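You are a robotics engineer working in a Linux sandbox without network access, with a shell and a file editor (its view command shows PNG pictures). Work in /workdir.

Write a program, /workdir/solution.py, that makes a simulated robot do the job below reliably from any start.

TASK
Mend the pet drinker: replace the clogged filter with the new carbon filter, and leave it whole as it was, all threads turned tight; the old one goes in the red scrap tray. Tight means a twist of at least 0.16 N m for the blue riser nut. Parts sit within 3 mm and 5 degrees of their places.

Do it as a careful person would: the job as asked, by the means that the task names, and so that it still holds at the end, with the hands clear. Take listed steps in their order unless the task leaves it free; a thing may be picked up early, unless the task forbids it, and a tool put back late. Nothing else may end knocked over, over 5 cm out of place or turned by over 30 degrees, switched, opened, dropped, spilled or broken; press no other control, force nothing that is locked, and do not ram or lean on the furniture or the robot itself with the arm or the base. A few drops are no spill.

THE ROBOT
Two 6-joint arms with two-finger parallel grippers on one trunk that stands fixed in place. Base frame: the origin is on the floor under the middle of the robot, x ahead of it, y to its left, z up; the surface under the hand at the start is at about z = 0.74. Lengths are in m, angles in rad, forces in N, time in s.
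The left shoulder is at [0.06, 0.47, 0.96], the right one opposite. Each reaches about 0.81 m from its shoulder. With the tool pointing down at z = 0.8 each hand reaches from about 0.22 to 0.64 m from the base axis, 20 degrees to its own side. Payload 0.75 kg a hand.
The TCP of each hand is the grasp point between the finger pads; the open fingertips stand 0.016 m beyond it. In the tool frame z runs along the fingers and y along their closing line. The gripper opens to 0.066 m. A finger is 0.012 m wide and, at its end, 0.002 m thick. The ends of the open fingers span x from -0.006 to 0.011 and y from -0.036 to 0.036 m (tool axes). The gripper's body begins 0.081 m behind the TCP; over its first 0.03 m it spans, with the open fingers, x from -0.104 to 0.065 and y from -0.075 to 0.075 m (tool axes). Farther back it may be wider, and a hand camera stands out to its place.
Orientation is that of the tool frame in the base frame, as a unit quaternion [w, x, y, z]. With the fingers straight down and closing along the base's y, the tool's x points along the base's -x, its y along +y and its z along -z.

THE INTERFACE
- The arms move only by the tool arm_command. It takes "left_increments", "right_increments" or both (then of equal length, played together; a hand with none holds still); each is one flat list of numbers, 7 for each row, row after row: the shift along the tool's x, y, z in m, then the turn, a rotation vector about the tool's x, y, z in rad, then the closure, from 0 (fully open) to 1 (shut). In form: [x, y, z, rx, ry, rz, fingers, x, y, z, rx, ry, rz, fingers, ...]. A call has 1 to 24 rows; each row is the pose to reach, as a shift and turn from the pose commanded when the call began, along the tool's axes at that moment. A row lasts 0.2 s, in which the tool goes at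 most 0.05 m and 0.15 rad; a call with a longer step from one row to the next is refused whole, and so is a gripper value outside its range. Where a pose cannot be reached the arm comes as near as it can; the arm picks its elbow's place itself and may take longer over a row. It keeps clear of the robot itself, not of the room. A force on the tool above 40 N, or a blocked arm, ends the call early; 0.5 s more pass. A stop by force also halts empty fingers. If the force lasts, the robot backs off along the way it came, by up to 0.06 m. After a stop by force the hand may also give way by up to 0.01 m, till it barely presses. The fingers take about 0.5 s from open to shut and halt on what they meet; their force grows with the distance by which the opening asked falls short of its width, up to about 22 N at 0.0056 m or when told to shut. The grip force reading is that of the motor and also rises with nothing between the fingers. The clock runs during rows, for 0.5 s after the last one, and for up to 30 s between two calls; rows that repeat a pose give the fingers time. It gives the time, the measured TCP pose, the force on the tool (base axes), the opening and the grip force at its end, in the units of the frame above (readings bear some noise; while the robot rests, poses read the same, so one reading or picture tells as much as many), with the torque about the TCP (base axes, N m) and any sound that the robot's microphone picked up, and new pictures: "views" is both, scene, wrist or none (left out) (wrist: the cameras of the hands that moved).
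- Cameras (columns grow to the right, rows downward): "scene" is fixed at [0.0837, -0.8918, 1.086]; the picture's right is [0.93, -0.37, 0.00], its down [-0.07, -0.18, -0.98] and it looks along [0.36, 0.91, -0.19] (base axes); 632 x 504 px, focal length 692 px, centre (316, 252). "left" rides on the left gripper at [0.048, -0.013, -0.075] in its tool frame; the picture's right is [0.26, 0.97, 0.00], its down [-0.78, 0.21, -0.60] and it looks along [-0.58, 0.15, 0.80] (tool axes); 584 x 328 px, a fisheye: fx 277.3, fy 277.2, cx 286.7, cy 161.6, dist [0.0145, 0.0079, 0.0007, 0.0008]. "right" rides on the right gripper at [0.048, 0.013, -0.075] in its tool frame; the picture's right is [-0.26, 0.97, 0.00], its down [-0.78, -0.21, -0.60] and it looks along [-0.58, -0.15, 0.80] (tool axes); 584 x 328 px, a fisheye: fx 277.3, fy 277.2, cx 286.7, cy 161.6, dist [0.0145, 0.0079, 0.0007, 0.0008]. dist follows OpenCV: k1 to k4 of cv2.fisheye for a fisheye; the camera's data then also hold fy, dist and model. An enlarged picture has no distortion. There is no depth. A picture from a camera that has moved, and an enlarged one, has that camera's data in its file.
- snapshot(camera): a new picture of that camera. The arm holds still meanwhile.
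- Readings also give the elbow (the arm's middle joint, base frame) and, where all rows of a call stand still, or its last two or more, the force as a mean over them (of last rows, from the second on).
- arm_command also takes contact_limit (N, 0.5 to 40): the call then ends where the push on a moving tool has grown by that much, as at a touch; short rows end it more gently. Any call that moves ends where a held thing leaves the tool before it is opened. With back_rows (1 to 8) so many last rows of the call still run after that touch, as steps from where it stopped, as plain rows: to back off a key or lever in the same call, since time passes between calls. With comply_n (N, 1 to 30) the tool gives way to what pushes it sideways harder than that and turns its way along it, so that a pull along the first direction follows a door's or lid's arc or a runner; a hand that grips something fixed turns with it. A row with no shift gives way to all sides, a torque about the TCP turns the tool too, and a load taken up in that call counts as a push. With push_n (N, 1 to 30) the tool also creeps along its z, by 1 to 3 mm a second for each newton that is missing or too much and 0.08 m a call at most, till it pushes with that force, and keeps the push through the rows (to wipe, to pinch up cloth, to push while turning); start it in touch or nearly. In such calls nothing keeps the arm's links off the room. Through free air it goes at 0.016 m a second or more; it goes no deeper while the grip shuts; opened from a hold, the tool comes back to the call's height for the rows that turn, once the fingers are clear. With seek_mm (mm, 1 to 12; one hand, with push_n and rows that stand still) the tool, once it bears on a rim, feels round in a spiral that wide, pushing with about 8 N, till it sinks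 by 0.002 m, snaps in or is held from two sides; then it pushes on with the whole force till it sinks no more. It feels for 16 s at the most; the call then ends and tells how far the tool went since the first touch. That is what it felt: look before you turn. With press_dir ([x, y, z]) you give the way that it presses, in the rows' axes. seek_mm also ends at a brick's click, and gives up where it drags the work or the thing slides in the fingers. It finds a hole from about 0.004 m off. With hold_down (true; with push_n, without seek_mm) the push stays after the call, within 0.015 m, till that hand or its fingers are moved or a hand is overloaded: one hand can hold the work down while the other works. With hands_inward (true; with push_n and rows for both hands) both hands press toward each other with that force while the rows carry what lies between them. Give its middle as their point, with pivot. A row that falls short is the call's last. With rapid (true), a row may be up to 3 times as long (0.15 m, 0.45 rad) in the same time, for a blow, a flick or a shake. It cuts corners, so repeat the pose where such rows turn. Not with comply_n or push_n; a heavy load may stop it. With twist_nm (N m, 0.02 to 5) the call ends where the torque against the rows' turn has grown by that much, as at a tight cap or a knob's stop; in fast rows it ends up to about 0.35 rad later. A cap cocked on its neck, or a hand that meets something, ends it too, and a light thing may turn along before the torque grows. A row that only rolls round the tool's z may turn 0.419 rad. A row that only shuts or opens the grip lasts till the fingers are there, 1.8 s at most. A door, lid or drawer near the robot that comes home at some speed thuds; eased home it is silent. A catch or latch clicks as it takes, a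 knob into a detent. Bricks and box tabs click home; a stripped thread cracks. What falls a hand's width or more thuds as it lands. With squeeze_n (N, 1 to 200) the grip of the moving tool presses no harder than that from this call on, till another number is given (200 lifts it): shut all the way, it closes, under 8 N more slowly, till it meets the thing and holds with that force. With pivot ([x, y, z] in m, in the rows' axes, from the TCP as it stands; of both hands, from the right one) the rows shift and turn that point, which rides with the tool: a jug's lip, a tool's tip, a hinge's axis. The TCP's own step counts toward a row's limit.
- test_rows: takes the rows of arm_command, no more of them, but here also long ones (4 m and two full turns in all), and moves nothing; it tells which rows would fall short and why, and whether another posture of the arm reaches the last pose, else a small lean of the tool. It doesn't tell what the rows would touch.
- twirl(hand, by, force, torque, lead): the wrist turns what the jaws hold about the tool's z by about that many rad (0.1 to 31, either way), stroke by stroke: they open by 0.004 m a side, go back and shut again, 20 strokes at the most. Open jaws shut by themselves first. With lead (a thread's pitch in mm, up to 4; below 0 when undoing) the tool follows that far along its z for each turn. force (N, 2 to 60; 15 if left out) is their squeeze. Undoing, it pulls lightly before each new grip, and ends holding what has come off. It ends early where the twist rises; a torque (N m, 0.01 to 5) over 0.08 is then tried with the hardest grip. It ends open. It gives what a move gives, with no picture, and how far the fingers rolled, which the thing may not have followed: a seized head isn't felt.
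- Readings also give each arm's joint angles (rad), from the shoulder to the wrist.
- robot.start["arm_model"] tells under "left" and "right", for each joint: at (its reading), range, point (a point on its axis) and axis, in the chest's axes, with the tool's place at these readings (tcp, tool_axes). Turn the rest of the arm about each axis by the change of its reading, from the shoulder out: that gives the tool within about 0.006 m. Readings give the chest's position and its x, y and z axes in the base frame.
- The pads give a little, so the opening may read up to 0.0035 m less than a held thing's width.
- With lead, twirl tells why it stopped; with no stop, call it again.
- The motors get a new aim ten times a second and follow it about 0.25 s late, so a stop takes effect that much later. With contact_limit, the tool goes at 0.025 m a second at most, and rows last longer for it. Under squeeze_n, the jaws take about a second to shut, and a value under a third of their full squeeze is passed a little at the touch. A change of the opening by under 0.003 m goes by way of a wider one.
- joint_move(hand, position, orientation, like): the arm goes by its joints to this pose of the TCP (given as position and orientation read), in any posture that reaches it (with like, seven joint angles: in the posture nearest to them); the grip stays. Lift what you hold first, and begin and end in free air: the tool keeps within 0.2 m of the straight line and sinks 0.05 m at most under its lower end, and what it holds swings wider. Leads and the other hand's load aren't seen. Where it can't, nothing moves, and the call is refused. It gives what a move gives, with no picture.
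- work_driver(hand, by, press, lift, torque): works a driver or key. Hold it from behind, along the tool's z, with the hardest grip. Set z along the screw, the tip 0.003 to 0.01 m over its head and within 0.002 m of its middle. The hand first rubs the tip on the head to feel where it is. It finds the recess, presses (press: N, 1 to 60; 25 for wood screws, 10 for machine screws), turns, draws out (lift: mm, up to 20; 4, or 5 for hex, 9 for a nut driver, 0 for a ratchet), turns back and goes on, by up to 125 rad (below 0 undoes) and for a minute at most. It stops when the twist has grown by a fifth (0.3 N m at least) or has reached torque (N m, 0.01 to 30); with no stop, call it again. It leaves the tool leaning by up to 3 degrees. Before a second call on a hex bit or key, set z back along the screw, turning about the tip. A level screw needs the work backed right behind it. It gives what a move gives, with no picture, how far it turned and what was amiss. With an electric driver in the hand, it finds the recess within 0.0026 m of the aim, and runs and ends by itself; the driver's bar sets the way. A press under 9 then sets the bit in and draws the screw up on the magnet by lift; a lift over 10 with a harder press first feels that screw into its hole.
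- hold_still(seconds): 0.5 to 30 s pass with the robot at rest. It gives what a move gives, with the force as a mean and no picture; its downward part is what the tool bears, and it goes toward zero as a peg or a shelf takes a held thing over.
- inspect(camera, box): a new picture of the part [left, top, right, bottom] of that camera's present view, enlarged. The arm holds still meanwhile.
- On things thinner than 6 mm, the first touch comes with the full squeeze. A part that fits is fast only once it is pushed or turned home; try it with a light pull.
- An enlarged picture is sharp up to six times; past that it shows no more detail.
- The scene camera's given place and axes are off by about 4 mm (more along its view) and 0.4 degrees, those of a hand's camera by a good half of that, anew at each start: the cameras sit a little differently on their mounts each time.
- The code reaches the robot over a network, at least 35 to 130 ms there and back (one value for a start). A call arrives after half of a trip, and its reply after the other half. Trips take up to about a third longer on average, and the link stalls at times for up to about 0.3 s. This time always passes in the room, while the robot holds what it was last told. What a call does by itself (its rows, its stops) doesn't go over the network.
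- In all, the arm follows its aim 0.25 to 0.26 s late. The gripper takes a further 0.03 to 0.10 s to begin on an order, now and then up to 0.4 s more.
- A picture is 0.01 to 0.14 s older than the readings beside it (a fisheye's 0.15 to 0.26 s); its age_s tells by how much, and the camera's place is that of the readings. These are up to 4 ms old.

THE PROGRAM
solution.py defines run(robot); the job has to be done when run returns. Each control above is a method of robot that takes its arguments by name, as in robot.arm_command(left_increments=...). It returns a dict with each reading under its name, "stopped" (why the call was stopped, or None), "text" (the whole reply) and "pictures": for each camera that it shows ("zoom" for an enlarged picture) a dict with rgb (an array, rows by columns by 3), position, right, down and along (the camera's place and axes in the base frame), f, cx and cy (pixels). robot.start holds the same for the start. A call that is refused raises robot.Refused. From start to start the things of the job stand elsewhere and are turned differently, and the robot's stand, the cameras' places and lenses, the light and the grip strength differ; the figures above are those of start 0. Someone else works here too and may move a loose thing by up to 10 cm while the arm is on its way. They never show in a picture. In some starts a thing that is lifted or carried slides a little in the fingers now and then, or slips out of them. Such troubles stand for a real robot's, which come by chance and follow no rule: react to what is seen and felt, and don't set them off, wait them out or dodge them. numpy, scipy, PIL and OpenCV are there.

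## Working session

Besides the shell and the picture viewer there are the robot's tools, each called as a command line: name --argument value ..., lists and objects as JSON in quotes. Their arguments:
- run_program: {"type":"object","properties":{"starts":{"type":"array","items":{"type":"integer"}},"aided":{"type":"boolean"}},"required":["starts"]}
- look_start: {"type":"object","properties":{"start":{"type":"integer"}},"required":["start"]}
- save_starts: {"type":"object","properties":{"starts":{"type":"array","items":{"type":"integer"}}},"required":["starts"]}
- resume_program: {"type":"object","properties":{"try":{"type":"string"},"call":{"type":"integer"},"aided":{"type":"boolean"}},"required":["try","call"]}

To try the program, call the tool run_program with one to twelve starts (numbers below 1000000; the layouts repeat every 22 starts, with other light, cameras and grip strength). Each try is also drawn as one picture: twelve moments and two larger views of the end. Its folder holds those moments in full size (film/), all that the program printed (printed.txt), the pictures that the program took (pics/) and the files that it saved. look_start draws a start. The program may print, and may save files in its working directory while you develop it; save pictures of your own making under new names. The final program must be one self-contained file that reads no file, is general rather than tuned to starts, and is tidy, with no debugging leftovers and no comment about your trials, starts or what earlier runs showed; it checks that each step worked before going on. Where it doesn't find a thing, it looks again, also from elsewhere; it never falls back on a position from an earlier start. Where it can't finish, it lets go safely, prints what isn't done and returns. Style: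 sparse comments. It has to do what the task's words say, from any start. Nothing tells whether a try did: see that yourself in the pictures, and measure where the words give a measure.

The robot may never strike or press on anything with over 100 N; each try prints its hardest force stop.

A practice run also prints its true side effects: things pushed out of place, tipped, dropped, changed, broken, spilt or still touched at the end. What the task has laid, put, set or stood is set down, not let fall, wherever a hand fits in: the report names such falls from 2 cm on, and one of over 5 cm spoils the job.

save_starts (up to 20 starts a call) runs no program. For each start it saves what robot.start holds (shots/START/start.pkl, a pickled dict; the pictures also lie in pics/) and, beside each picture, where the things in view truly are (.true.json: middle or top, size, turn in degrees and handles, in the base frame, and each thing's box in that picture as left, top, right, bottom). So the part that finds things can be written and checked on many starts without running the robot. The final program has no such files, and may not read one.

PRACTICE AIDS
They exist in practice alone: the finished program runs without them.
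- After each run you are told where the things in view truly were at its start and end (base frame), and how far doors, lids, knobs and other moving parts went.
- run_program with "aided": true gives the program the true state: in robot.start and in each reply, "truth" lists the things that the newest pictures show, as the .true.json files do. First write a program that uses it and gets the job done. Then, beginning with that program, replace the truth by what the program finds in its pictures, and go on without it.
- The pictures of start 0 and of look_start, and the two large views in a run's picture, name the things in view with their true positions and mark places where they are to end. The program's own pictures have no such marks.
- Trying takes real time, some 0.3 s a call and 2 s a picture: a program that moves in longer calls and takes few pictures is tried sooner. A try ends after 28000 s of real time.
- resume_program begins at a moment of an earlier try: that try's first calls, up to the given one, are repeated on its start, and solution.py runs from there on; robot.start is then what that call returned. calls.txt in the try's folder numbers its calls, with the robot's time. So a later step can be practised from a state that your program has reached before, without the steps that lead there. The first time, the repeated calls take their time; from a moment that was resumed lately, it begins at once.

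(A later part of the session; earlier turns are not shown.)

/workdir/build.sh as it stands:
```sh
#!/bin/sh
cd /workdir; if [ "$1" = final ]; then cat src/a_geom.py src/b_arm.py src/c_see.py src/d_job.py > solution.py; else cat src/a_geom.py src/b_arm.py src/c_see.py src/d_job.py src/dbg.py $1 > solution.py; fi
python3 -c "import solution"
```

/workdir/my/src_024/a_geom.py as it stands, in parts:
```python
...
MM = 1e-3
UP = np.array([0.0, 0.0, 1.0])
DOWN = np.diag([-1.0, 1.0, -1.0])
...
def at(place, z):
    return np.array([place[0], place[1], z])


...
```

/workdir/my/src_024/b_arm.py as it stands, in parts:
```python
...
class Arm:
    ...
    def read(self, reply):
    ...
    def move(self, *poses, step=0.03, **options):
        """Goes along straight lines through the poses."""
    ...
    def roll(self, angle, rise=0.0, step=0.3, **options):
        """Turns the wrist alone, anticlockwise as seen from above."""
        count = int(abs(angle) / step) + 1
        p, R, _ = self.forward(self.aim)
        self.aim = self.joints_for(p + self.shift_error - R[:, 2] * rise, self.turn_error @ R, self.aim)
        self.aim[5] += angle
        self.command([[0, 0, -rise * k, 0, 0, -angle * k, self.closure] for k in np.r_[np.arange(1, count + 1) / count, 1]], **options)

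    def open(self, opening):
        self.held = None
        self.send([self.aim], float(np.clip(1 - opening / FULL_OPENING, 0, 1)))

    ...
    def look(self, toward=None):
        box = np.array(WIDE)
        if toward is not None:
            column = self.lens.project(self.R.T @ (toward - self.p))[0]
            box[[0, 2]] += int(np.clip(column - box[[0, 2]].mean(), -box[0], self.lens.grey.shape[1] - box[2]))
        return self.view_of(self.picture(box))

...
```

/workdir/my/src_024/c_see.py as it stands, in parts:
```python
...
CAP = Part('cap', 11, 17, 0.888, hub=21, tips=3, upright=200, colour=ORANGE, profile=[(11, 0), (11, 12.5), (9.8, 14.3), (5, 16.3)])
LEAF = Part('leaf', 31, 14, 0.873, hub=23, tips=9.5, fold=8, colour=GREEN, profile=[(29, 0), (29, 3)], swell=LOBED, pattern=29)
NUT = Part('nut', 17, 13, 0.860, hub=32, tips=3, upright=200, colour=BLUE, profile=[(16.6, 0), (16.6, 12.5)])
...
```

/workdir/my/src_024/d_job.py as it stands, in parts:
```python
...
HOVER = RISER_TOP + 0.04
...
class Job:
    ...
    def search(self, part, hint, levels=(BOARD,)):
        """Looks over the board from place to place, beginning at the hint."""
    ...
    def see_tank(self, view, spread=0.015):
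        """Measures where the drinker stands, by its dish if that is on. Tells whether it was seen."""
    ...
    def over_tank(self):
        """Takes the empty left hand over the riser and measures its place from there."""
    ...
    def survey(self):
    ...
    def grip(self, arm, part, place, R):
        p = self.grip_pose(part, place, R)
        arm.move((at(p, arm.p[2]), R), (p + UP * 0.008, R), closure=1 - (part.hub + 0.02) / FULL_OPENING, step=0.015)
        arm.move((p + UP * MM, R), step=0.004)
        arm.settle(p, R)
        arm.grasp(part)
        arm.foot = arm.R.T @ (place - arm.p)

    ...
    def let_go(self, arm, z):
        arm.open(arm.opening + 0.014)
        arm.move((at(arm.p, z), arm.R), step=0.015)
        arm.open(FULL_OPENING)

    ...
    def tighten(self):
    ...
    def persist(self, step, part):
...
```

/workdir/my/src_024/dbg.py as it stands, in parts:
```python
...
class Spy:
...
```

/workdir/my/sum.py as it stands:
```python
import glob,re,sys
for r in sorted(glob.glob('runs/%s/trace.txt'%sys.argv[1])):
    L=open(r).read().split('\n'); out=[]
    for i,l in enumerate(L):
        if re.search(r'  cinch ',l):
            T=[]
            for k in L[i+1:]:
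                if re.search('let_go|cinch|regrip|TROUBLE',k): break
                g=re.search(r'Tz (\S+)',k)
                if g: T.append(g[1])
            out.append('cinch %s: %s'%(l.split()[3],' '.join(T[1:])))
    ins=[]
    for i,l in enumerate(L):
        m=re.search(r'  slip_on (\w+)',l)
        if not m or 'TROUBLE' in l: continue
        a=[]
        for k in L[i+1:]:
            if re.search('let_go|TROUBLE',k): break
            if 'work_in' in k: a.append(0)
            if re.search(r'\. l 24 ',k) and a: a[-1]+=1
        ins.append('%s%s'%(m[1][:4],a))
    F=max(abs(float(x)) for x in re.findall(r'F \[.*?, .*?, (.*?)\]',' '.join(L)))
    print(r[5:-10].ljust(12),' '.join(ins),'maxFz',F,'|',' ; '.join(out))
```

run_program --starts '[1001,1002,1003,1004,1005,1006,1007,1008,1009,1010,1011,1012]'

```text
start 1001: the program ran to its end; ended at 724 s after 367 calls; force stops 0; side effects: none; picture: runs/024_start1001/film.png
truly, at the start (base frame, m): carbon filter middle [0.27, -0.082, 0.76], turned -171.0 degrees; white drinking dish middle [0.43, 0.102, 0.851], turned -90.0 degrees; green leaf spout middle [0.43, 0.102, 0.88], turned -90.0 degrees; orange spout cap middle [0.43, 0.102, 0.896], turned -90.0 degrees; clogged filter middle [0.43, 0.102, 0.818], turned -90.0 degrees; drinker scrap top [0.475, -0.208, 0.753], turned -90.0 degrees; red scrap tray middle [0.475, -0.208, 0.764], turned -90.0 degrees; pet drinker tank middle [0.43, 0.102, 0.822], turned -90.0 degrees; grey drinker board middle [0.4, 0.102, 0.744], turned -90.0 degrees
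truly, at the end (base frame, m): carbon filter middle [0.431, 0.1, 0.818], turned -148.0 degrees; white drinking dish middle [0.431, 0.1, 0.851], turned -92.0 degrees; green leaf spout middle [0.43, 0.101, 0.88], turned -92.0 degrees; orange spout cap middle [0.43, 0.1, 0.896], turned -90.0 degrees; clogged filter middle [0.476, -0.205, 0.764], turned -91.0 degrees; drinker scrap top [0.475, -0.208, 0.753], turned -90.0 degrees; red scrap tray middle [0.475, -0.208, 0.764], turned -90.0 degrees; pet drinker tank middle [0.43, 0.1, 0.822], turned -91.0 degrees; grey drinker board middle [0.4, 0.102, 0.744], turned -90.0 degrees
The drinker is mended.

start 1002: the program ran to its end; ended at 763 s after 421 calls; force stops 0; side effects: none; picture: runs/024_start1002/film.png
truly, at the start (base frame, m): carbon filter middle [0.301, -0.15, 0.76], turned 33.0 degrees; steel hair sieve middle [0.43, 0.052, 0.832], turned -90.0 degrees; white drinking dish middle [0.43, 0.052, 0.851], turned -90.0 degrees; green leaf spout middle [0.43, 0.052, 0.88], turned -90.0 degrees; blue riser nut middle [0.43, 0.052, 0.866], turned -90.0 degrees; orange spout cap middle [0.43, 0.052, 0.896], turned -90.0 degrees; drinker scrap top [0.475, -0.258, 0.753], turned -90.0 degrees; pet drinker tank middle [0.43, 0.052, 0.822], turned -90.0 degrees; grey drinker board middle [0.4, 0.052, 0.744], turned -90.0 degrees; red scrap tray middle [0.475, -0.258, 0.764], turned -90.0 degrees
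truly, at the end (base frame, m): carbon filter middle [0.418, 0.063, 0.818], turned 25.0 degrees; steel hair sieve middle [0.418, 0.063, 0.832], turned -99.0 degrees; white drinking dish middle [0.418, 0.063, 0.851], turned -102.0 degrees; green leaf spout middle [0.418, 0.063, 0.88], turned -102.0 degrees; blue riser nut middle [0.418, 0.062, 0.866], turned -39.0 degrees; orange spout cap middle [0.418, 0.062, 0.896], turned -90.0 degrees; clogged filter middle [0.475, -0.257, 0.764], turned -88.0 degrees; drinker scrap top [0.475, -0.258, 0.753], turned -90.0 degrees; red scrap tray middle [0.475, -0.258, 0.764], turned -90.0 degrees; pet drinker tank middle [0.418, 0.062, 0.822], turned -99.0 degrees
The drinker is mended.

start 1003: the program ran to its end; ended at 865 s after 450 calls; force stops 0; side effects: none; picture: runs/024_start1003/film.png
truly, at the start (base frame, m): carbon filter middle [0.384, 0.005, 0.76], turned -95.0 degrees; white drinking dish middle [0.53, 0.152, 0.851], turned -90.0 degrees; green leaf spout middle [0.53, 0.152, 0.88], turned -90.0 degrees; blue riser nut middle [0.53, 0.152, 0.866], turned -90.0 degrees; orange spout cap middle [0.53, 0.152, 0.896], turned -90.0 degrees; clogged filter middle [0.53, 0.152, 0.818], turned -90.0 degrees; drinker scrap top [0.575, -0.158, 0.753], turned -90.0 degrees; red scrap tray middle [0.575, -0.158, 0.764], turned -90.0 degrees; pet drinker tank middle [0.53, 0.152, 0.822], turned -90.0 degrees; grey drinker board middle [0.5, 0.152, 0.744], turned -90.0 degrees
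truly, at the end (base frame, m): carbon filter middle [0.522, 0.146, 0.818], turned -101.0 degrees; white drinking dish middle [0.522, 0.146, 0.851], turned -99.0 degrees; green leaf spout middle [0.523, 0.147, 0.88], turned -99.0 degrees; orange spout cap middle [0.522, 0.147, 0.896], turned -90.0 degrees; clogged filter middle [0.577, -0.155, 0.764], turned -118.0 degrees; drinker scrap top [0.575, -0.158, 0.753], turned -90.0 degrees; pet drinker tank middle [0.522, 0.147, 0.822], turned -98.0 degrees; grey drinker board middle [0.5, 0.152, 0.744], turned -90.0 degrees; red scrap tray middle [0.575, -0.158, 0.764], turned -90.0 degrees
the dish slipped out of the fingers: trying again
The drinker is mended.

start 1004: the program ran to its end; ended at 732 s after 391 calls; force stops 0; side effects: none; picture: runs/024_start1004/film.png
truly, at the start (base frame, m): carbon filter middle [0.365, -0.045, 0.76], turned -118.0 degrees; steel hair sieve middle [0.48, 0.202, 0.832], turned -90.0 degrees; white drinking dish middle [0.48, 0.202, 0.851], turned -90.0 degrees; green leaf spout middle [0.48, 0.202, 0.88], turned -90.0 degrees; orange spout cap middle [0.48, 0.202, 0.896], turned -90.0 degrees; clogged filter middle [0.48, 0.202, 0.818], turned -90.0 degrees; drinker scrap top [0.525, -0.108, 0.753], turned -90.0 degrees; red scrap tray middle [0.525, -0.108, 0.764], turned -90.0 degrees; pet drinker tank middle [0.48, 0.202, 0.822], turned -90.0 degrees; grey drinker board middle [0.45, 0.202, 0.744], turned -90.0 degrees
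truly, at the end (base frame, m): carbon filter middle [0.481, 0.202, 0.818], turned -92.0 degrees; white drinking dish middle [0.481, 0.202, 0.851], turned -92.0 degrees; clogged filter middle [0.525, -0.104, 0.764], turned -117.0 degrees; drinker scrap top [0.525, -0.108, 0.753], turned -90.0 degrees; pet drinker tank middle [0.48, 0.202, 0.822], turned -91.0 degrees; grey drinker board middle [0.45, 0.202, 0.744], turned -90.0 degrees; red scrap tray middle [0.525, -0.108, 0.764], turned -90.0 degrees; pet drinker leaflet middle [0.74, 0.202, 0.873], turned -90.0 degrees
The drinker is mended.

start 1005: the program ran to its end; ended at 771 s after 412 calls; force stops 0; side effects: none; picture: runs/024_start1005/film.png
truly, at the start (base frame, m): carbon filter middle [0.312, -0.067, 0.76], turned 104.0 degrees; steel hair sieve middle [0.43, 0.052, 0.832], turned -90.0 degrees; white drinking dish middle [0.43, 0.052, 0.851], turned -90.0 degrees; green leaf spout middle [0.43, 0.052, 0.88], turned -90.0 degrees; orange spout cap middle [0.43, 0.052, 0.896], turned -90.0 degrees; clogged filter middle [0.43, 0.052, 0.818], turned -90.0 degrees; drinker scrap top [0.475, -0.258, 0.753], turned -90.0 degrees; pet drinker tank middle [0.43, 0.052, 0.822], turned -90.0 degrees; grey drinker board middle [0.4, 0.052, 0.744], turned -90.0 degrees; red scrap tray middle [0.475, -0.258, 0.764], turned -90.0 degrees
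truly, at the end (base frame, m): carbon filter middle [0.423, 0.058, 0.818], turned 93.0 degrees; steel hair sieve middle [0.423, 0.059, 0.832], turned -88.0 degrees; white drinking dish middle [0.423, 0.059, 0.851], turned -89.0 degrees; green leaf spout middle [0.423, 0.058, 0.88], turned -89.0 degrees; orange spout cap middle [0.422, 0.059, 0.896], turned -90.0 degrees; clogged filter middle [0.469, -0.259, 0.764], turned -86.0 degrees; drinker scrap top [0.475, -0.258, 0.753], turned -90.0 degrees; red scrap tray middle [0.475, -0.258, 0.764], turned -90.0 degrees; pet drinker tank middle [0.422, 0.059, 0.822], turned -89.0 degrees
The drinker is mended.

start 1006: the program ran to its end; ended at 734 s after 381 calls; force stops 0; side effects: none; picture: runs/024_start1006/film.png
truly, at the start (base frame, m): carbon filter middle [0.324, 0.08, 0.76], turned 104.0 degrees; steel hair sieve middle [0.43, 0.202, 0.832], turned -90.0 degrees; white drinking dish middle [0.43, 0.202, 0.851], turned -90.0 degrees; green leaf spout middle [0.43, 0.202, 0.88], turned -90.0 degrees; blue riser nut middle [0.43, 0.202, 0.866], turned -90.0 degrees; orange spout cap middle [0.43, 0.202, 0.896], turned -90.0 degrees; clogged filter middle [0.43, 0.202, 0.818], turned -90.0 degrees; drinker scrap top [0.475, -0.108, 0.753], turned -90.0 degrees; pet drinker tank middle [0.43, 0.202, 0.822], turned -90.0 degrees; grey drinker board middle [0.4, 0.202, 0.744], turned -90.0 degrees; red scrap tray middle [0.475, -0.108, 0.764], turned -90.0 degrees; pet drinker leaflet middle [0.69, 0.202, 0.873], turned -90.0 degrees
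truly, at the end (base frame, m): carbon filter middle [0.428, 0.202, 0.818], turned 81.0 degrees; steel hair sieve middle [0.428, 0.202, 0.832], turned -90.0 degrees; white drinking dish middle [0.428, 0.202, 0.851], turned -90.0 degrees; green leaf spout middle [0.428, 0.201, 0.88], turned -90.0 degrees; blue riser nut middle [0.427, 0.201, 0.866], turned 22.0 degrees; orange spout cap middle [0.427, 0.201, 0.896], turned -91.0 degrees; clogged filter middle [0.476, -0.105, 0.764], turned -89.0 degrees; drinker scrap top [0.475, -0.108, 0.753], turned -90.0 degrees; pet drinker tank middle [0.427, 0.201, 0.822], turned -90.0 degrees; grey drinker board middle [0.4, 0.202, 0.744], turned -90.0 degrees; pet drinker leaflet middle [0.69, 0.202, 0.873], turned -90.0 degrees; red scrap tray middle [0.475, -0.108, 0.764], turned -90.0 degrees
The drinker is mended.

start 1007: the program ran to its end; ended at 798 s after 415 calls; force stops 0; side effects: none; picture: runs/024_start1007/film.png
truly, at the start (base frame, m): carbon filter middle [0.353, -0.102, 0.76], turned 69.0 degrees; steel hair sieve middle [0.48, 0.102, 0.832], turned -90.0 degrees; white drinking dish middle [0.48, 0.102, 0.851], turned -90.0 degrees; green leaf spout middle [0.48, 0.102, 0.88], turned -90.0 degrees; orange spout cap middle [0.48, 0.102, 0.896], turned -90.0 degrees; clogged filter middle [0.48, 0.102, 0.818], turned -90.0 degrees; drinker scrap top [0.525, -0.208, 0.753], turned -90.0 degrees; pet drinker tank middle [0.48, 0.102, 0.822], turned -90.0 degrees; grey drinker board middle [0.45, 0.102, 0.744], turned -90.0 degrees; red scrap tray middle [0.525, -0.208, 0.764], turned -90.0 degrees
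truly, at the end (base frame, m): carbon filter middle [0.478, 0.102, 0.818], turned 84.0 degrees; steel hair sieve middle [0.478, 0.102, 0.832], turned -93.0 degrees; white drinking dish middle [0.479, 0.102, 0.851], turned -93.0 degrees; green leaf spout middle [0.478, 0.102, 0.88], turned -94.0 degrees; orange spout cap middle [0.478, 0.103, 0.896], turned -90.0 degrees; clogged filter middle [0.523, -0.208, 0.764], turned -90.0 degrees; drinker scrap top [0.525, -0.208, 0.753], turned -90.0 degrees; red scrap tray middle [0.525, -0.208, 0.764], turned -90.0 degrees; pet drinker tank middle [0.478, 0.103, 0.822], turned -93.0 degrees; grey drinker board middle [0.45, 0.102, 0.744], turned -90.0 degrees
The drinker is mended.

start 1008: the program ran to its end; ended at 784 s after 412 calls; force stops 0; side effects: none; picture: runs/024_start1008/film.png
truly, at the start (base frame, m): carbon filter middle [0.442, 0.003, 0.76], turned -23.0 degrees; steel hair sieve middle [0.43, 0.152, 0.832], turned -90.0 degrees; white drinking dish middle [0.43, 0.152, 0.851], turned -90.0 degrees; green leaf spout middle [0.43, 0.152, 0.88], turned -90.0 degrees; blue riser nut middle [0.43, 0.152, 0.866], turned -90.0 degrees; orange spout cap middle [0.43, 0.152, 0.896], turned -90.0 degrees; clogged filter middle [0.43, 0.152, 0.818], turned -90.0 degrees; drinker scrap top [0.475, -0.158, 0.753], turned -90.0 degrees; red scrap tray middle [0.475, -0.158, 0.764], turned -90.0 degrees; pet drinker tank middle [0.43, 0.152, 0.822], turned -90.0 degrees; grey drinker board middle [0.4, 0.152, 0.744], turned -90.0 degrees; pink wafer rail middle [0.32, -0.118, 0.565], turned -90.0 degrees; pink wafer rail middle [0.375, -0.118, 0.565], turned -90.0 degrees; red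 striped ridge stick middle [0.429, -0.118, 0.568], turned 0.0 degrees
truly, at the end (base frame, m): carbon filter middle [0.429, 0.152, 0.818], turned -30.0 degrees; steel hair sieve middle [0.429, 0.152, 0.832], turned -98.0 degrees; white drinking dish middle [0.429, 0.152, 0.851], turned -91.0 degrees; green leaf spout middle [0.429, 0.152, 0.88], turned -92.0 degrees; blue riser nut middle [0.428, 0.152, 0.866], turned 15.0 degrees; orange spout cap middle [0.428, 0.152, 0.896], turned -90.0 degrees; clogged filter middle [0.474, -0.158, 0.764], turned -90.0 degrees; drinker scrap top [0.475, -0.158, 0.753], turned -90.0 degrees; pet drinker tank middle [0.428, 0.152, 0.822], turned -91.0 degrees; red scrap tray middle [0.475, -0.158, 0.764], turned -90.0 degrees; grey drinker board middle [0.4, 0.152, 0.744], turned -90.0 degrees; pet drinker leaflet middle [0.69, 0.152, 0.873], turned -90.0 degrees
The drinker is mended.

start 1009: the program ran to its end; ended at 860 s after 441 calls; force stops 0; side effects: none; picture: runs/024_start1009/film.png
truly, at the start (base frame, m): carbon filter middle [0.366, 0.062, 0.76], turned 112.0 degrees; steel hair sieve middle [0.53, 0.152, 0.832], turned -90.0 degrees; white drinking dish middle [0.53, 0.152, 0.851], turned -90.0 degrees; green leaf spout middle [0.53, 0.152, 0.88], turned -90.0 degrees; blue riser nut middle [0.53, 0.152, 0.866], turned -90.0 degrees; orange spout cap middle [0.53, 0.152, 0.896], turned -90.0 degrees; clogged filter middle [0.53, 0.152, 0.818], turned -90.0 degrees; drinker scrap top [0.575, -0.158, 0.753], turned -90.0 degrees; red scrap tray middle [0.575, -0.158, 0.764], turned -90.0 degrees; pet drinker tank middle [0.53, 0.152, 0.822], turned -90.0 degrees; grey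 drinker board middle [0.5, 0.152, 0.744], turned -90.0 degrees
truly, at the end (base frame, m): carbon filter middle [0.519, 0.153, 0.818], turned 126.0 degrees; steel hair sieve middle [0.519, 0.153, 0.832], turned -107.0 degrees; white drinking dish middle [0.518, 0.153, 0.851], turned -106.0 degrees; green leaf spout middle [0.518, 0.154, 0.88], turned -107.0 degrees; orange spout cap middle [0.519, 0.154, 0.896], turned -91.0 degrees; clogged filter middle [0.576, -0.157, 0.764], turned -118.0 degrees; drinker scrap top [0.575, -0.158, 0.753], turned -90.0 degrees; pet drinker tank middle [0.519, 0.154, 0.822], turned -104.0 degrees; grey drinker board middle [0.5, 0.152, 0.744], turned -90.0 degrees; red scrap tray middle [0.575, -0.158, 0.764], turned -90.0 degrees
The drinker is mended.

start 1010: the program ran to its end; ended at 700 s after 384 calls; force stops 0; side effects: none; picture: runs/024_start1010/film.png
truly, at the start (base frame, m): carbon filter middle [0.3, -0.049, 0.76], turned 84.0 degrees; steel hair sieve middle [0.43, 0.052, 0.832], turned -90.0 degrees; white drinking dish middle [0.43, 0.052, 0.851], turned -90.0 degrees; green leaf spout middle [0.43, 0.052, 0.88], turned -90.0 degrees; orange spout cap middle [0.43, 0.052, 0.896], turned -90.0 degrees; clogged filter middle [0.43, 0.052, 0.818], turned -90.0 degrees; drinker scrap top [0.475, -0.258, 0.753], turned -90.0 degrees; pet drinker tank middle [0.43, 0.052, 0.822], turned -90.0 degrees; grey drinker board middle [0.4, 0.052, 0.744], turned -90.0 degrees; red scrap tray middle [0.475, -0.258, 0.764], turned -90.0 degrees; pet drinker leaflet middle [0.69, 0.052, 0.873], turned -90.0 degrees
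truly, at the end (base frame, m): carbon filter middle [0.428, 0.055, 0.818], turned 93.0 degrees; steel hair sieve middle [0.429, 0.054, 0.832], turned -89.0 degrees; white drinking dish middle [0.428, 0.055, 0.851], turned -89.0 degrees; green leaf spout middle [0.429, 0.054, 0.88], turned -90.0 degrees; orange spout cap middle [0.429, 0.055, 0.896], turned -90.0 degrees; clogged filter middle [0.475, -0.252, 0.764], turned -108.0 degrees; drinker scrap top [0.475, -0.258, 0.753], turned -90.0 degrees; red scrap tray middle [0.475, -0.258, 0.764], turned -90.0 degrees; pet drinker tank middle [0.429, 0.055, 0.822], turned -90.0 degrees
The drinker is mended.

start 1011: the program ran to its end; ended at 788 s after 412 calls; force stops 0; side effects: none; picture: runs/024_start1011/film.png
truly, at the start (base frame, m): carbon filter middle [0.325, -0.109, 0.76], turned -55.0 degrees; steel hair sieve middle [0.48, 0.102, 0.832], turned -90.0 degrees; white drinking dish middle [0.48, 0.102, 0.851], turned -90.0 degrees; green leaf spout middle [0.48, 0.102, 0.88], turned -90.0 degrees; blue riser nut middle [0.48, 0.102, 0.866], turned -90.0 degrees; orange spout cap middle [0.48, 0.102, 0.896], turned -90.0 degrees; clogged filter middle [0.48, 0.102, 0.818], turned -90.0 degrees; drinker scrap top [0.525, -0.208, 0.753], turned -90.0 degrees; pet drinker tank middle [0.48, 0.102, 0.822], turned -90.0 degrees; grey drinker board middle [0.45, 0.102, 0.744], turned -90.0 degrees; red scrap tray middle [0.525, -0.208, 0.764], turned -90.0 degrees
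truly, at the end (base frame, m): carbon filter middle [0.478, 0.102, 0.818], turned -28.0 degrees; steel hair sieve middle [0.478, 0.102, 0.832], turned -88.0 degrees; white drinking dish middle [0.478, 0.102, 0.851], turned -85.0 degrees; green leaf spout middle [0.478, 0.104, 0.88], turned -90.0 degrees; blue riser nut middle [0.478, 0.103, 0.866], turned 16.0 degrees; orange spout cap middle [0.478, 0.103, 0.896], turned -91.0 degrees; clogged filter middle [0.524, -0.207, 0.764], turned -86.0 degrees; drinker scrap top [0.525, -0.208, 0.753], turned -90.0 degrees; red scrap tray middle [0.525, -0.208, 0.764], turned -90.0 degrees; pet drinker tank middle [0.478, 0.103, 0.822], turned -88.0 degrees; grey drinker board middle [0.45, 0.102, 0.744], turned -90.0 degrees
The drinker is mended.

start 1012: the program ran to its end; ended at 779 s after 427 calls; force stops 0; side effects: none; picture: runs/024_start1012/film.png
truly, at the start (base frame, m): carbon filter middle [0.281, -0.16, 0.76], turned 135.0 degrees; white drinking dish middle [0.43, 0.052, 0.851], turned -90.0 degrees; green leaf spout middle [0.43, 0.052, 0.88], turned -90.0 degrees; orange spout cap middle [0.43, 0.052, 0.896], turned -90.0 degrees; clogged filter middle [0.43, 0.052, 0.818], turned -90.0 degrees; drinker scrap top [0.475, -0.258, 0.753], turned -90.0 degrees; pet drinker tank middle [0.43, 0.052, 0.822], turned -90.0 degrees; grey drinker board middle [0.4, 0.052, 0.744], turned -90.0 degrees; red scrap tray middle [0.475, -0.258, 0.764], turned -90.0 degrees
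truly, at the end (base frame, m): carbon filter middle [0.429, 0.054, 0.818], turned 147.0 degrees; white drinking dish middle [0.429, 0.054, 0.851], turned -91.0 degrees; green leaf spout middle [0.428, 0.055, 0.88], turned -92.0 degrees; orange spout cap middle [0.428, 0.054, 0.896], turned -89.0 degrees; clogged filter middle [0.475, -0.251, 0.764], turned -89.0 degrees; drinker scrap top [0.475, -0.258, 0.753], turned -90.0 degrees; red scrap tray middle [0.475, -0.258, 0.764], turned -90.0 degrees; pet drinker tank middle [0.428, 0.054, 0.822], turned -89.0 degrees
The drinker is mended.
```

View /workdir/runs/024_start1002/film.png

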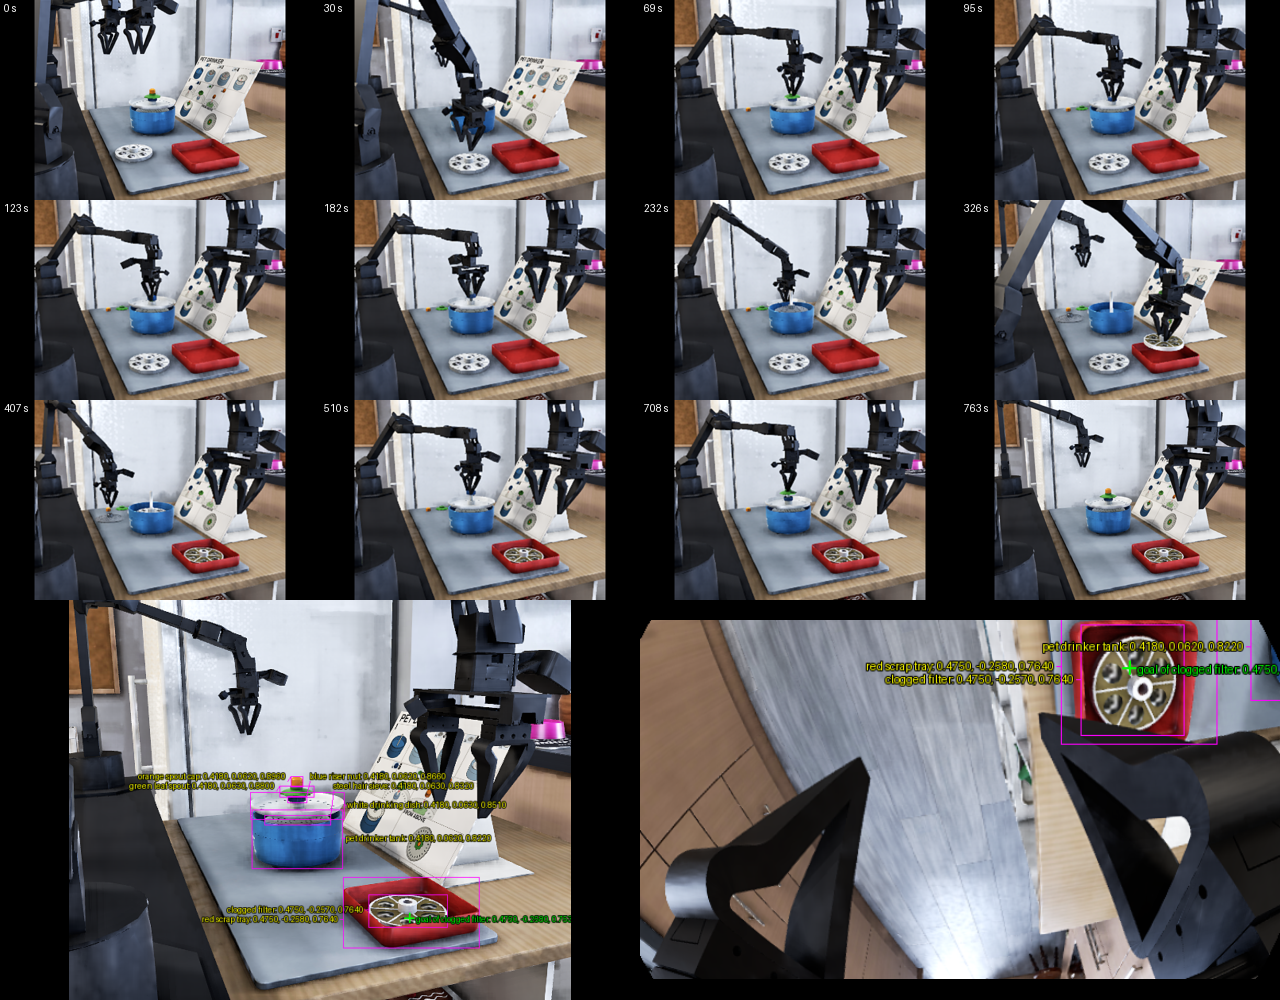

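```bash
cd /workdir; python3 my/sum.py '024*'; grep -h "TROUBLE\|!!" runs/024*/trace.txt | cut -c9-130 | sed 's/[0-9.]\+/N/g' | sort | uniq -c | sort -rn | head -20
```

```text
024_start1001 new[2] siev[2] dish[1] nut[1] leaf[2] cap[2] maxFz 14.2 | cinch 0.32: 0.26 0.3 0.39
024_start1002 new[1] siev[2] dish[3] nut[3] leaf[2] cap[2] maxFz 13.6 | cinch 0.34: 0.24 0.35 0.27 0.17 0.17 0.25 0.31 0.39
024_start1003 new[2] siev[1] dish[] dish[2] nut[4] leaf[2] cap[1] maxFz 11.9 | cinch 0.325: 0.24 0.3 0.33 0.35
024_start1004 new[2] siev[2] dish[2] nut[2] leaf[1] cap[1] maxFz 10.3 | cinch 0.32: 0.2 0.12 0.22 0.31 0.33
024_start1005 new[1] siev[2] dish[2] nut[1] leaf[1] cap[1] maxFz 15.9 | cinch 0.34: 0.29 0.37 0.46
024_start1006 new[2] siev[1] dish[2] nut[1] leaf[2] cap[2] maxFz 16.5 | cinch 0.34: 0.21 0.3 0.41
024_start1007 new[3] siev[1] dish[5] nut[3] leaf[3] cap[3] maxFz 13.7 | cinch 0.34: 0.22 0.35 0.38
024_start1008 new[2] siev[2] dish[2] nut[2] leaf[2] cap[2] maxFz 11.1 | cinch 0.34: 0.27 0.33 0.38
024_start1009 new[2] siev[2] dish[2] nut[2] leaf[2] cap[1] maxFz 12.3 | cinch 0.34: 
024_start1010 new[2] siev[1] dish[1] nut[2] leaf[1] cap[1] maxFz 14.4 | cinch 0.33: 0.22 0.24 0.39
024_start1011 new[2] siev[1] dish[2] nut[2] leaf[2] cap[1] maxFz 15.8 | cinch 0.34: 0.25 0.24 0.38
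024_start1012 new[2] siev[1] dish[2] nut[1] leaf[1] cap[1] maxFz 14.0 | cinch 0.33: 0.21 0.26 0.19 0.15 0.23 0.27 0.33 0.39
     13     !! stopped in row N (left hand): the force on the tool changed by as much as was asked; the commanded pose now lies on
     12     !! stopped in row N (left hand): the torque grew by the amount asked; the commanded pose is now the measured one 
     12     !! None heard: snap
     12     !! None heard: pop
      1  TROUBLE in fit the dish slipped out of the fingers
      1    TROUBLE in slip_on the dish slipped out of the fingers
      1     !! stopped in row N (left hand): the held thing left the tool; the commanded pose is now the measured one 
```

```bash
cd /workdir; awk '/  tighten/{f=1} /^ *[0-9]+ +[0-9]+ fit leaf/{f=0} f' runs/024_start1009/trace.txt | cut -c1-170 | tail -42
```

```text
366  694     see dish [527.6 158.1 843. ] (array([-0.3, -0.1, -0.4]), array([ 0.1, -0.1]), 'yaw 7.3 sup 1.00') None 0.2s
366  694     see nut [527.3 158.1 862.8] (array([-0.6,  1.2, -0.1]), array([ 0.1, -0. ]), 'yaw 3.6 sup 0.78') None 1.1s
367  697       . l 2 [527.3 159.1 884.2] j7 2.83 op 51.9 F [-4.0, 3.1, -0.9] Tz -0.03
368  698       . l 1 [527.5 159.1 884.6] j7 2.83 op 32.5 F [-1.7, 1.9, 0.6] Tz -0.06
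369  699       . l 2 [527.4 159.2 884.5] j7 2.83 op 32.5 F [5.5, -3.9, 1.2] Tz -0.04
370  706       . l 23 [526.  158.3 883.9] j7 1.40 op 32.5 F [0.6, 0.1, -3.0] Tz 0.06
371  711       . l 23 [523.9 156.5 883.6] j7 -0.05 op 32.5 F [2.1, -2.0, 2.0] Tz 0.1
372  717       . l 23 [523. 156. 883.] j7 -1.50 op 32.5 F [-5.1, 1.2, -2.2] Tz 0.06
373  722       . l 22 [522.7 157.  882.6] j7 -2.85 op 32.2 F [0.0, -1.1, 1.9] Tz 0.11
373  722   regrip_nut 2.85 0.861
374  723       . l 1 [525.1 155.6 882.6] j7 -2.85 op 51.6 F [3.9, -2.2, -0.6] Tz 0.09
375  728       . l 21 [525.3 155.6 883.7] j7 2.83 op 51.6 F [4.3, -3.1, 0.2] Tz -0.04
376  728     see dish [527.3 158.1 843. ] (array([-4.7, -1.5, -0.4]), array([ 0.2, -0.2]), 'yaw 3.1 sup 0.88') None 0.1s
376  728     see nut [522.6 156.6 861. ] (array([-0.5,  1.1,  0. ]), array([0., 0.]), 'yaw 0.0 sup 0.89') None 0.3s
377  729       . l 2 [522.7 157.5 879. ] j7 2.84 op 51.6 F [2.5, -1.1, -1.1] Tz -0.06
378  731       . l 1 [522.8 157.6 879.1] j7 2.84 op 32.0 F [-0.2, -0.4, -0.6] Tz -0.08
379  732       . l 2 [522.8 157.6 879. ] j7 2.84 op 32.0 F [4.5, -4.6, 1.8] Tz -0.07
380  738       . l 23 [523.5 157.7 878.4] j7 1.40 op 32.0 F [1.5, -1.6, -0.7] Tz 0.08
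381  743       . l 23 [520.8 156.2 877.9] j7 -0.05 op 32.0 F [0.4, -2.0, 0.2] Tz 0.09
382  749       . l 23 [519.6 155.7 877.3] j7 -1.50 op 32.0 F [2.1, -2.8, 0.2] Tz 0.1
383  752    !! stopped in row 10 (left hand): the torque grew by the amount asked; the commanded pose is now the measured one 
383  752       . l 22 [519.4 156.2 877.3] j7 -2.08 op 31.9 F [-0.9, 1.1, -0.3] Tz -0.21
383  752   cinch 0.34 0.86
383  752   regrip_nut  0.86
384  753       . l 1 [519.1 156.7 877.6] j7 -2.06 op 52.2 F [-2.1, 2.2, 1.1] Tz -0.06
385  755       . l 8 [519.  156.6 876.6] j7 -0.01 op 52.2 F [-1.7, 1.7, -0.2] Tz -0.03
386  755     see dish [522.6 156.6 843. ] (array([-2.5, -0.4, -0.1]), array([0.1, 0. ]), 'yaw 14.4 sup 0.93') None 0.1s
386  755     see nut [520.1 156.1 860. ] (array([0.6, 0.7, 0.4]), array([-0., -0.]), 'yaw -25.3 sup 0.81') None 1.1s
387  758       . l 2 [520.5 155.6 877.1] j7 -0.00 op 52.2 F [3.5, -1.4, -0.8] Tz -0.06
388  759       . l 1 [520.9 156.3 877.4] j7 0.00 op 32.1 F [2.9, -0.4, 0.5] Tz -0.12
389  760       . l 2 [521.  156.5 877.4] j7 0.00 op 32.1 F [0.7, -0.7, 7.9] Tz -0.05
390  761       . l 2 [520.9 156.4 877.5] j7 -0.03 op 32.1 F [0.7, -1.5, 5.5] Tz 0.28
391  762       . l 2 [520.9 156.4 877.4] j7 -0.09 op 32.1 F [0.5, -1.5, 5.3] Tz 0.36
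392  763       . l 2 [520.9 156.4 877.4] j7 -0.14 op 32.1 F [0.3, -1.8, 5.9] Tz 0.38
392  763   let_go left 0.935
393  765       . l 1 [520.5 156.6 877.4] j7 -0.14 op 46.1 F [-1.9, 0.7, -0.4] Tz 0.01
394  766       . l 5 [520.1 159.2 927.6] j7 -0.14 op 46.1 F [-2.4, 0.4, -1.3] Tz 0.0
395  768       . l 1 [520.2 159.1 930.5] j7 -0.14 op 65.8 F [-3.3, 2.1, -1.3] Tz -0.05
396  769       . l 4 [520.7 159.1 931.4] j7 0.60 op 65.8 F [-1.6, 0.6, 0.5] Tz -0.06
396  769   over_tank
397  769     see dish [520.1 156.1 843. ] (array([ 0.4, -0.2, -0.2]), array([0.1, 0.1]), 'yaw 13.9 sup 1.00') None 0.1s
397  769     see nut [520.5 156.  863. ] (array([ 1.1,  0.8, -3.3]), array([-0., -0.]), 'yaw -25.7 sup 0.96') None 0.1s
```

```bash
cd /workdir; cat > my/slips.py <<'E'
import glob,re
n=0
for r in sorted(glob.glob('runs/0[12]*/trace.txt')):
    k=int(r[5:8])
    if k<15 or k in (20,23): continue
    L=open(r).read().split('\n'); n+=1
    for i,l in enumerate(L):
        if re.search(r'^ *\d+ +\d+ TROUBLE in (\w+) the (.*) slipped',l):
            j=max(x for x in range(i) if ' . ' in L[x]); inner=[x.split('TROUBLE in')[1].split()[0] for x in L[j:i] if 'TROUBLE' in x]
            print(r[5:-10],l[20:-27],inner,L[j][15:45], open(r[:-9]+'printed.txt').read().strip().split('\n')[-1][:40])
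print(n)
E
python3 my/slips.py; grep -l "DROPPED" runs/0*/trace.txt | cut -c6-8 | uniq
```

```text
015_start18 remove the dish [] . l 8 [425.9 154.3 909.5] j7 0 Not finished, as the tank is nowhere to 
018_start5 remove the cap ['set_down', 'park'] . l 19 [375.9 484.6 808.4] j7  The drinker is mended.
018_start5 remove the sieve ['draw_off'] . l 18 [473.8 157.3 868. ] j7  The drinker is mended.
018_start5 fit the sieve [] . l 4 [354.4 350.  798.4] j7 0 The drinker is mended.
021_start119 remove the dish ['set_down', 'park'] . l 5 [572.8 412.2 782. ] j7 0 The drinker is mended.
021_start129 fit the dish [] . l 4 [577.9 365.  790. ] j7 0 The drinker is mended.
022_start224 fit the sieve ['slip_on'] . l 16 [425.7  58.5 926.2] j7  Not finished, as the sieve is nowhere to
022_start225 fit the dish ['slip_on'] . l 16 [511.3 298.9 911.7] j7  The drinker is mended.
022_start231 fit the nut ['slip_on'] . l 19 [440.7 198.3 893.3] j7  The drinker is mended.
022_start232 remove the sieve ['draw_off'] . l 18 [432.6  51.7 925.9] j7  The drinker is mended.
022_start233 fit the nut ['slip_on'] . l 20 [548.4 302.9 881.3] j7  The drinker is mended.
024_start1003 fit the dish ['slip_on'] . l 16 [563.6 313.6 891. ] j7  The drinker is mended.
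80
020
023
```

```bash
cd /workdir; cat > my/x6.py <<'E'
def run(robot):
    robot = Spy(robot); job = Job(robot); arm = job.left
    def undo(tag):
        job.over_tank(); job.grip(arm, NUT, at(job.tank, NUT.seat), DOWN); arm.held = None
        arm.move((arm.p - UP * 3 * MM, arm.R), touching=True)
        t0, q0, out = job.tank_turn, arm.q[5], []
        for k in range(22):
            arm.roll(0.025 if k < 16 else 0.08); out.append('%.2f' % -arm.twist)
        job.see_tank(arm.look())
        print(tag, ' '.join(out), 'turned %.2f tank %.2f' % (arm.q[5] - q0, job.tank_turn - t0))
        arm.roll(1.0); job.let_go(arm, HOVER); arm.roll(-arm.yaw)
    job.survey()
    for part in CAP, LEAF: job.persist(job.remove, part)
    undo('as found')
    for k in range(2):
        job.tighten(); undo('mine    ')
E
./build.sh my/x6.py
```

```text
(no output)
```

run_program --starts '[0,9,13,16]'

```text
start 0: the program ran to its end; ended at 261 s after 202 calls; force stops 0; side effects: none; picture: runs/025_start0/film.png
truly, at the start (base frame, m): carbon filter middle [0.281, -0.16, 0.76], turned 135.0 degrees; steel hair sieve middle [0.43, 0.052, 0.832], turned -90.0 degrees; white drinking dish middle [0.43, 0.052, 0.851], turned -90.0 degrees; green leaf spout middle [0.43, 0.052, 0.88], turned -90.0 degrees; blue riser nut middle [0.43, 0.052, 0.866], turned -90.0 degrees; orange spout cap middle [0.43, 0.052, 0.896], turned -90.0 degrees; drinker scrap top [0.475, -0.258, 0.753], turned -90.0 degrees; pet drinker tank middle [0.43, 0.052, 0.822], turned -90.0 degrees; grey drinker board middle [0.4, 0.052, 0.744], turned -90.0 degrees; red scrap tray middle [0.475, -0.258, 0.764], turned -90.0 degrees
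truly, at the end (base frame, m): carbon filter middle [0.281, -0.16, 0.76], turned 135.0 degrees; steel hair sieve middle [0.43, 0.052, 0.832], turned -89.0 degrees; white drinking dish middle [0.43, 0.052, 0.852], turned -87.0 degrees; green leaf spout middle [0.387, 0.395, 0.756], turned -85.0 degrees; blue riser nut middle [0.43, 0.052, 0.867], turned -2.0 degrees; orange spout cap middle [0.32, 0.383, 0.757], turned -92.0 degrees; drinker scrap top [0.475, -0.258, 0.753], turned -90.0 degrees; pet drinker tank middle [0.43, 0.052, 0.822], turned -90.0 degrees; grey drinker board middle [0.4, 0.052, 0.744], turned -90.0 degrees; pet drinker leaflet middle [0.69, 0.052, 0.873], turned -90.0 degrees; red scrap tray middle [0.475, -0.258, 0.764], turned -90.0 degrees
as found 0.09 0.09 0.09 0.06 0.05 0.06 0.06 0.05 0.08 0.07 0.05 0.08 0.09 0.07 0.08 0.07 0.07 0.06 0.10 0.08 0.07 0.10 turned 0.86 tank 0.01
mine     0.28 0.33 0.23 0.21 0.16 0.21 0.17 0.20 0.15 0.17 0.14 0.13 0.11 0.10 0.09 0.10 0.09 0.06 0.06 0.10 0.06 0.07 turned 0.88 tank 0.05
mine     0.35 0.32 0.27 0.28 0.24 0.22 0.19 0.19 0.20 0.18 0.17 0.15 0.17 0.12 0.17 0.10 0.12 0.08 0.06 0.04 0.08 0.05 turned 0.88 tank 0.06

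start 9: the program ran to its end; ended at 249 s after 187 calls; force stops 0; side effects: none; picture: runs/025_start9/film.png
truly, at the start (base frame, m): carbon filter middle [0.385, -0.04, 0.76], turned 17.0 degrees; steel hair sieve middle [0.53, 0.202, 0.832], turned -90.0 degrees; white drinking dish middle [0.53, 0.202, 0.851], turned -90.0 degrees; green leaf spout middle [0.53, 0.202, 0.88], turned -90.0 degrees; blue riser nut middle [0.53, 0.202, 0.866], turned -90.0 degrees; orange spout cap middle [0.53, 0.202, 0.896], turned -90.0 degrees; clogged filter middle [0.53, 0.202, 0.818], turned -90.0 degrees; drinker scrap top [0.575, -0.108, 0.753], turned -90.0 degrees; pet drinker tank middle [0.53, 0.202, 0.822], turned -90.0 degrees; grey drinker board middle [0.5, 0.202, 0.744], turned -90.0 degrees; red scrap tray middle [0.575, -0.108, 0.764], turned -90.0 degrees
truly, at the end (base frame, m): carbon filter middle [0.385, -0.04, 0.76], turned 17.0 degrees; steel hair sieve middle [0.53, 0.202, 0.832], turned -89.0 degrees; white drinking dish middle [0.53, 0.202, 0.852], turned -87.0 degrees; green leaf spout middle [0.49, 0.544, 0.756], turned -90.0 degrees; blue riser nut middle [0.53, 0.202, 0.867], turned 4.0 degrees; orange spout cap middle [0.423, 0.532, 0.757], turned -89.0 degrees; clogged filter middle [0.53, 0.202, 0.818], turned -90.0 degrees; pet drinker tank middle [0.53, 0.202, 0.822], turned -90.0 degrees; grey drinker board middle [0.5, 0.202, 0.744], turned -90.0 degrees; pet drinker leaflet middle [0.79, 0.202, 0.873], turned -90.0 degrees; red scrap tray middle [0.575, -0.108, 0.764], turned -90.0 degrees; white baking board middle [0.555, 0.202, 0.556], turned -90.0 degrees
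as found 0.10 0.11 0.09 0.05 0.09 0.07 0.08 0.08 0.07 0.05 0.10 0.07 0.05 0.04 0.08 0.10 0.08 0.07 0.06 0.03 0.10 0.08 turned 0.87 tank -0.01
mine     0.22 0.28 0.23 0.22 0.20 0.21 0.19 0.17 0.18 0.15 0.14 0.15 0.15 0.12 0.15 0.06 0.04 0.06 0.04 0.06 0.08 0.06 turned 0.87 tank 0.04
mine     0.25 0.25 0.26 0.26 0.21 0.19 0.20 0.20 0.13 0.14 0.11 0.15 0.14 0.05 0.07 0.14 0.08 0.09 0.08 0.07 0.08 0.04 turned 0.87 tank 0.03

start 13: the program ran to its end; ended at 284 s after 205 calls; force stops 0; side effects: none; picture: runs/025_start13/film.png
truly, at the start (base frame, m): carbon filter middle [0.384, 0.005, 0.76], turned -95.0 degrees; steel hair sieve middle [0.53, 0.152, 0.832], turned -90.0 degrees; white drinking dish middle [0.53, 0.152, 0.851], turned -90.0 degrees; green leaf spout middle [0.53, 0.152, 0.88], turned -90.0 degrees; orange spout cap middle [0.53, 0.152, 0.896], turned -90.0 degrees; clogged filter middle [0.53, 0.152, 0.818], turned -90.0 degrees; drinker scrap top [0.575, -0.158, 0.753], turned -90.0 degrees; pet drinker tank middle [0.53, 0.152, 0.822], turned -90.0 degrees; grey drinker board middle [0.5, 0.152, 0.744], turned -90.0 degrees; red scrap tray middle [0.575, -0.158, 0.764], turned -90.0 degrees
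truly, at the end (base frame, m): carbon filter middle [0.384, 0.005, 0.76], turned -95.0 degrees; steel hair sieve middle [0.529, 0.152, 0.832], turned -93.0 degrees; white drinking dish middle [0.529, 0.152, 0.851], turned -91.0 degrees; green leaf spout middle [0.49, 0.497, 0.756], turned -89.0 degrees; blue riser nut middle [0.529, 0.152, 0.867], turned -5.0 degrees; orange spout cap middle [0.422, 0.485, 0.757], turned -88.0 degrees; clogged filter middle [0.529, 0.152, 0.818], turned -94.0 degrees; drinker scrap top [0.575, -0.158, 0.753], turned -90.0 degrees; pet drinker tank middle [0.529, 0.152, 0.822], turned -94.0 degrees; grey drinker board middle [0.5, 0.152, 0.744], turned -90.0 degrees; pet drinker leaflet middle [0.79, 0.152, 0.873], turned -90.0 degrees; red scrap tray middle [0.575, -0.158, 0.764], turned -90.0 degrees; white baking board middle [0.555, 0.152, 0.556], turned -90.0 degrees
as found 0.13 0.11 0.12 0.09 0.10 0.07 0.08 0.07 0.05 0.08 0.06 0.07 0.09 -0.00 0.07 0.08 0.09 0.05 0.09 0.09 0.12 0.09 turned 0.86 tank -0.00
mine     0.27 0.23 0.21 0.20 0.19 0.17 0.15 0.16 0.14 0.14 0.14 0.13 0.12 0.13 0.10 0.06 0.06 0.10 0.08 0.04 0.08 0.07 turned 0.87 tank 0.03
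mine     0.35 0.37 0.27 0.28 0.28 0.23 0.20 0.20 0.18 0.12 0.15 0.21 0.12 0.11 0.11 0.11 0.09 0.07 0.08 0.04 0.06 0.07 turned 0.88 tank 0.04

start 16: the program ran to its end; ended at 256 s after 194 calls; force stops 0; side effects: none; picture: runs/025_start16/film.png
truly, at the start (base frame, m): carbon filter middle [0.324, 0.08, 0.76], turned 104.0 degrees; white drinking dish middle [0.43, 0.202, 0.851], turned -90.0 degrees; green leaf spout middle [0.43, 0.202, 0.88], turned -90.0 degrees; orange spout cap middle [0.43, 0.202, 0.896], turned -90.0 degrees; clogged filter middle [0.43, 0.202, 0.818], turned -90.0 degrees; drinker scrap top [0.475, -0.108, 0.753], turned -90.0 degrees; pet drinker tank middle [0.43, 0.202, 0.822], turned -90.0 degrees; grey drinker board middle [0.4, 0.202, 0.744], turned -90.0 degrees; red scrap tray middle [0.475, -0.108, 0.764], turned -90.0 degrees; pet drinker leaflet middle [0.69, 0.202, 0.873], turned -90.0 degrees
truly, at the end (base frame, m): carbon filter middle [0.324, 0.08, 0.76], turned 104.0 degrees; white drinking dish middle [0.431, 0.201, 0.852], turned -87.0 degrees; green leaf spout middle [0.391, 0.546, 0.756], turned -90.0 degrees; blue riser nut middle [0.43, 0.201, 0.867], turned 2.0 degrees; orange spout cap middle [0.321, 0.535, 0.757], turned -91.0 degrees; drinker scrap top [0.475, -0.108, 0.753], turned -90.0 degrees; pet drinker tank middle [0.43, 0.201, 0.822], turned -90.0 degrees; grey drinker board middle [0.4, 0.202, 0.744], turned -90.0 degrees; pet drinker leaflet middle [0.69, 0.202, 0.873], turned -90.0 degrees; red scrap tray middle [0.475, -0.108, 0.764], turned -90.0 degrees; white baking board middle [0.455, 0.202, 0.556], turned -90.0 degrees
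as found 0.09 0.10 0.14 0.11 0.09 0.09 0.06 0.07 0.09 0.02 0.06 0.09 0.10 0.09 0.08 0.09 0.08 0.09 0.08 0.04 0.11 0.06 turned 0.86 tank -0.00
mine     0.35 0.35 0.33 0.32 0.27 0.22 0.23 0.22 0.21 0.22 0.16 0.18 0.16 0.19 0.15 0.12 0.14 0.13 0.09 0.13 0.11 0.09 turned 0.87 tank 0.05
mine     0.34 0.27 0.33 0.25 0.27 0.23 0.20 0.19 0.22 0.15 0.17 0.07 0.16 0.14 0.11 0.08 0.11 0.10 0.07 0.08 0.06 0.06 turned 0.87 tank 0.04
```

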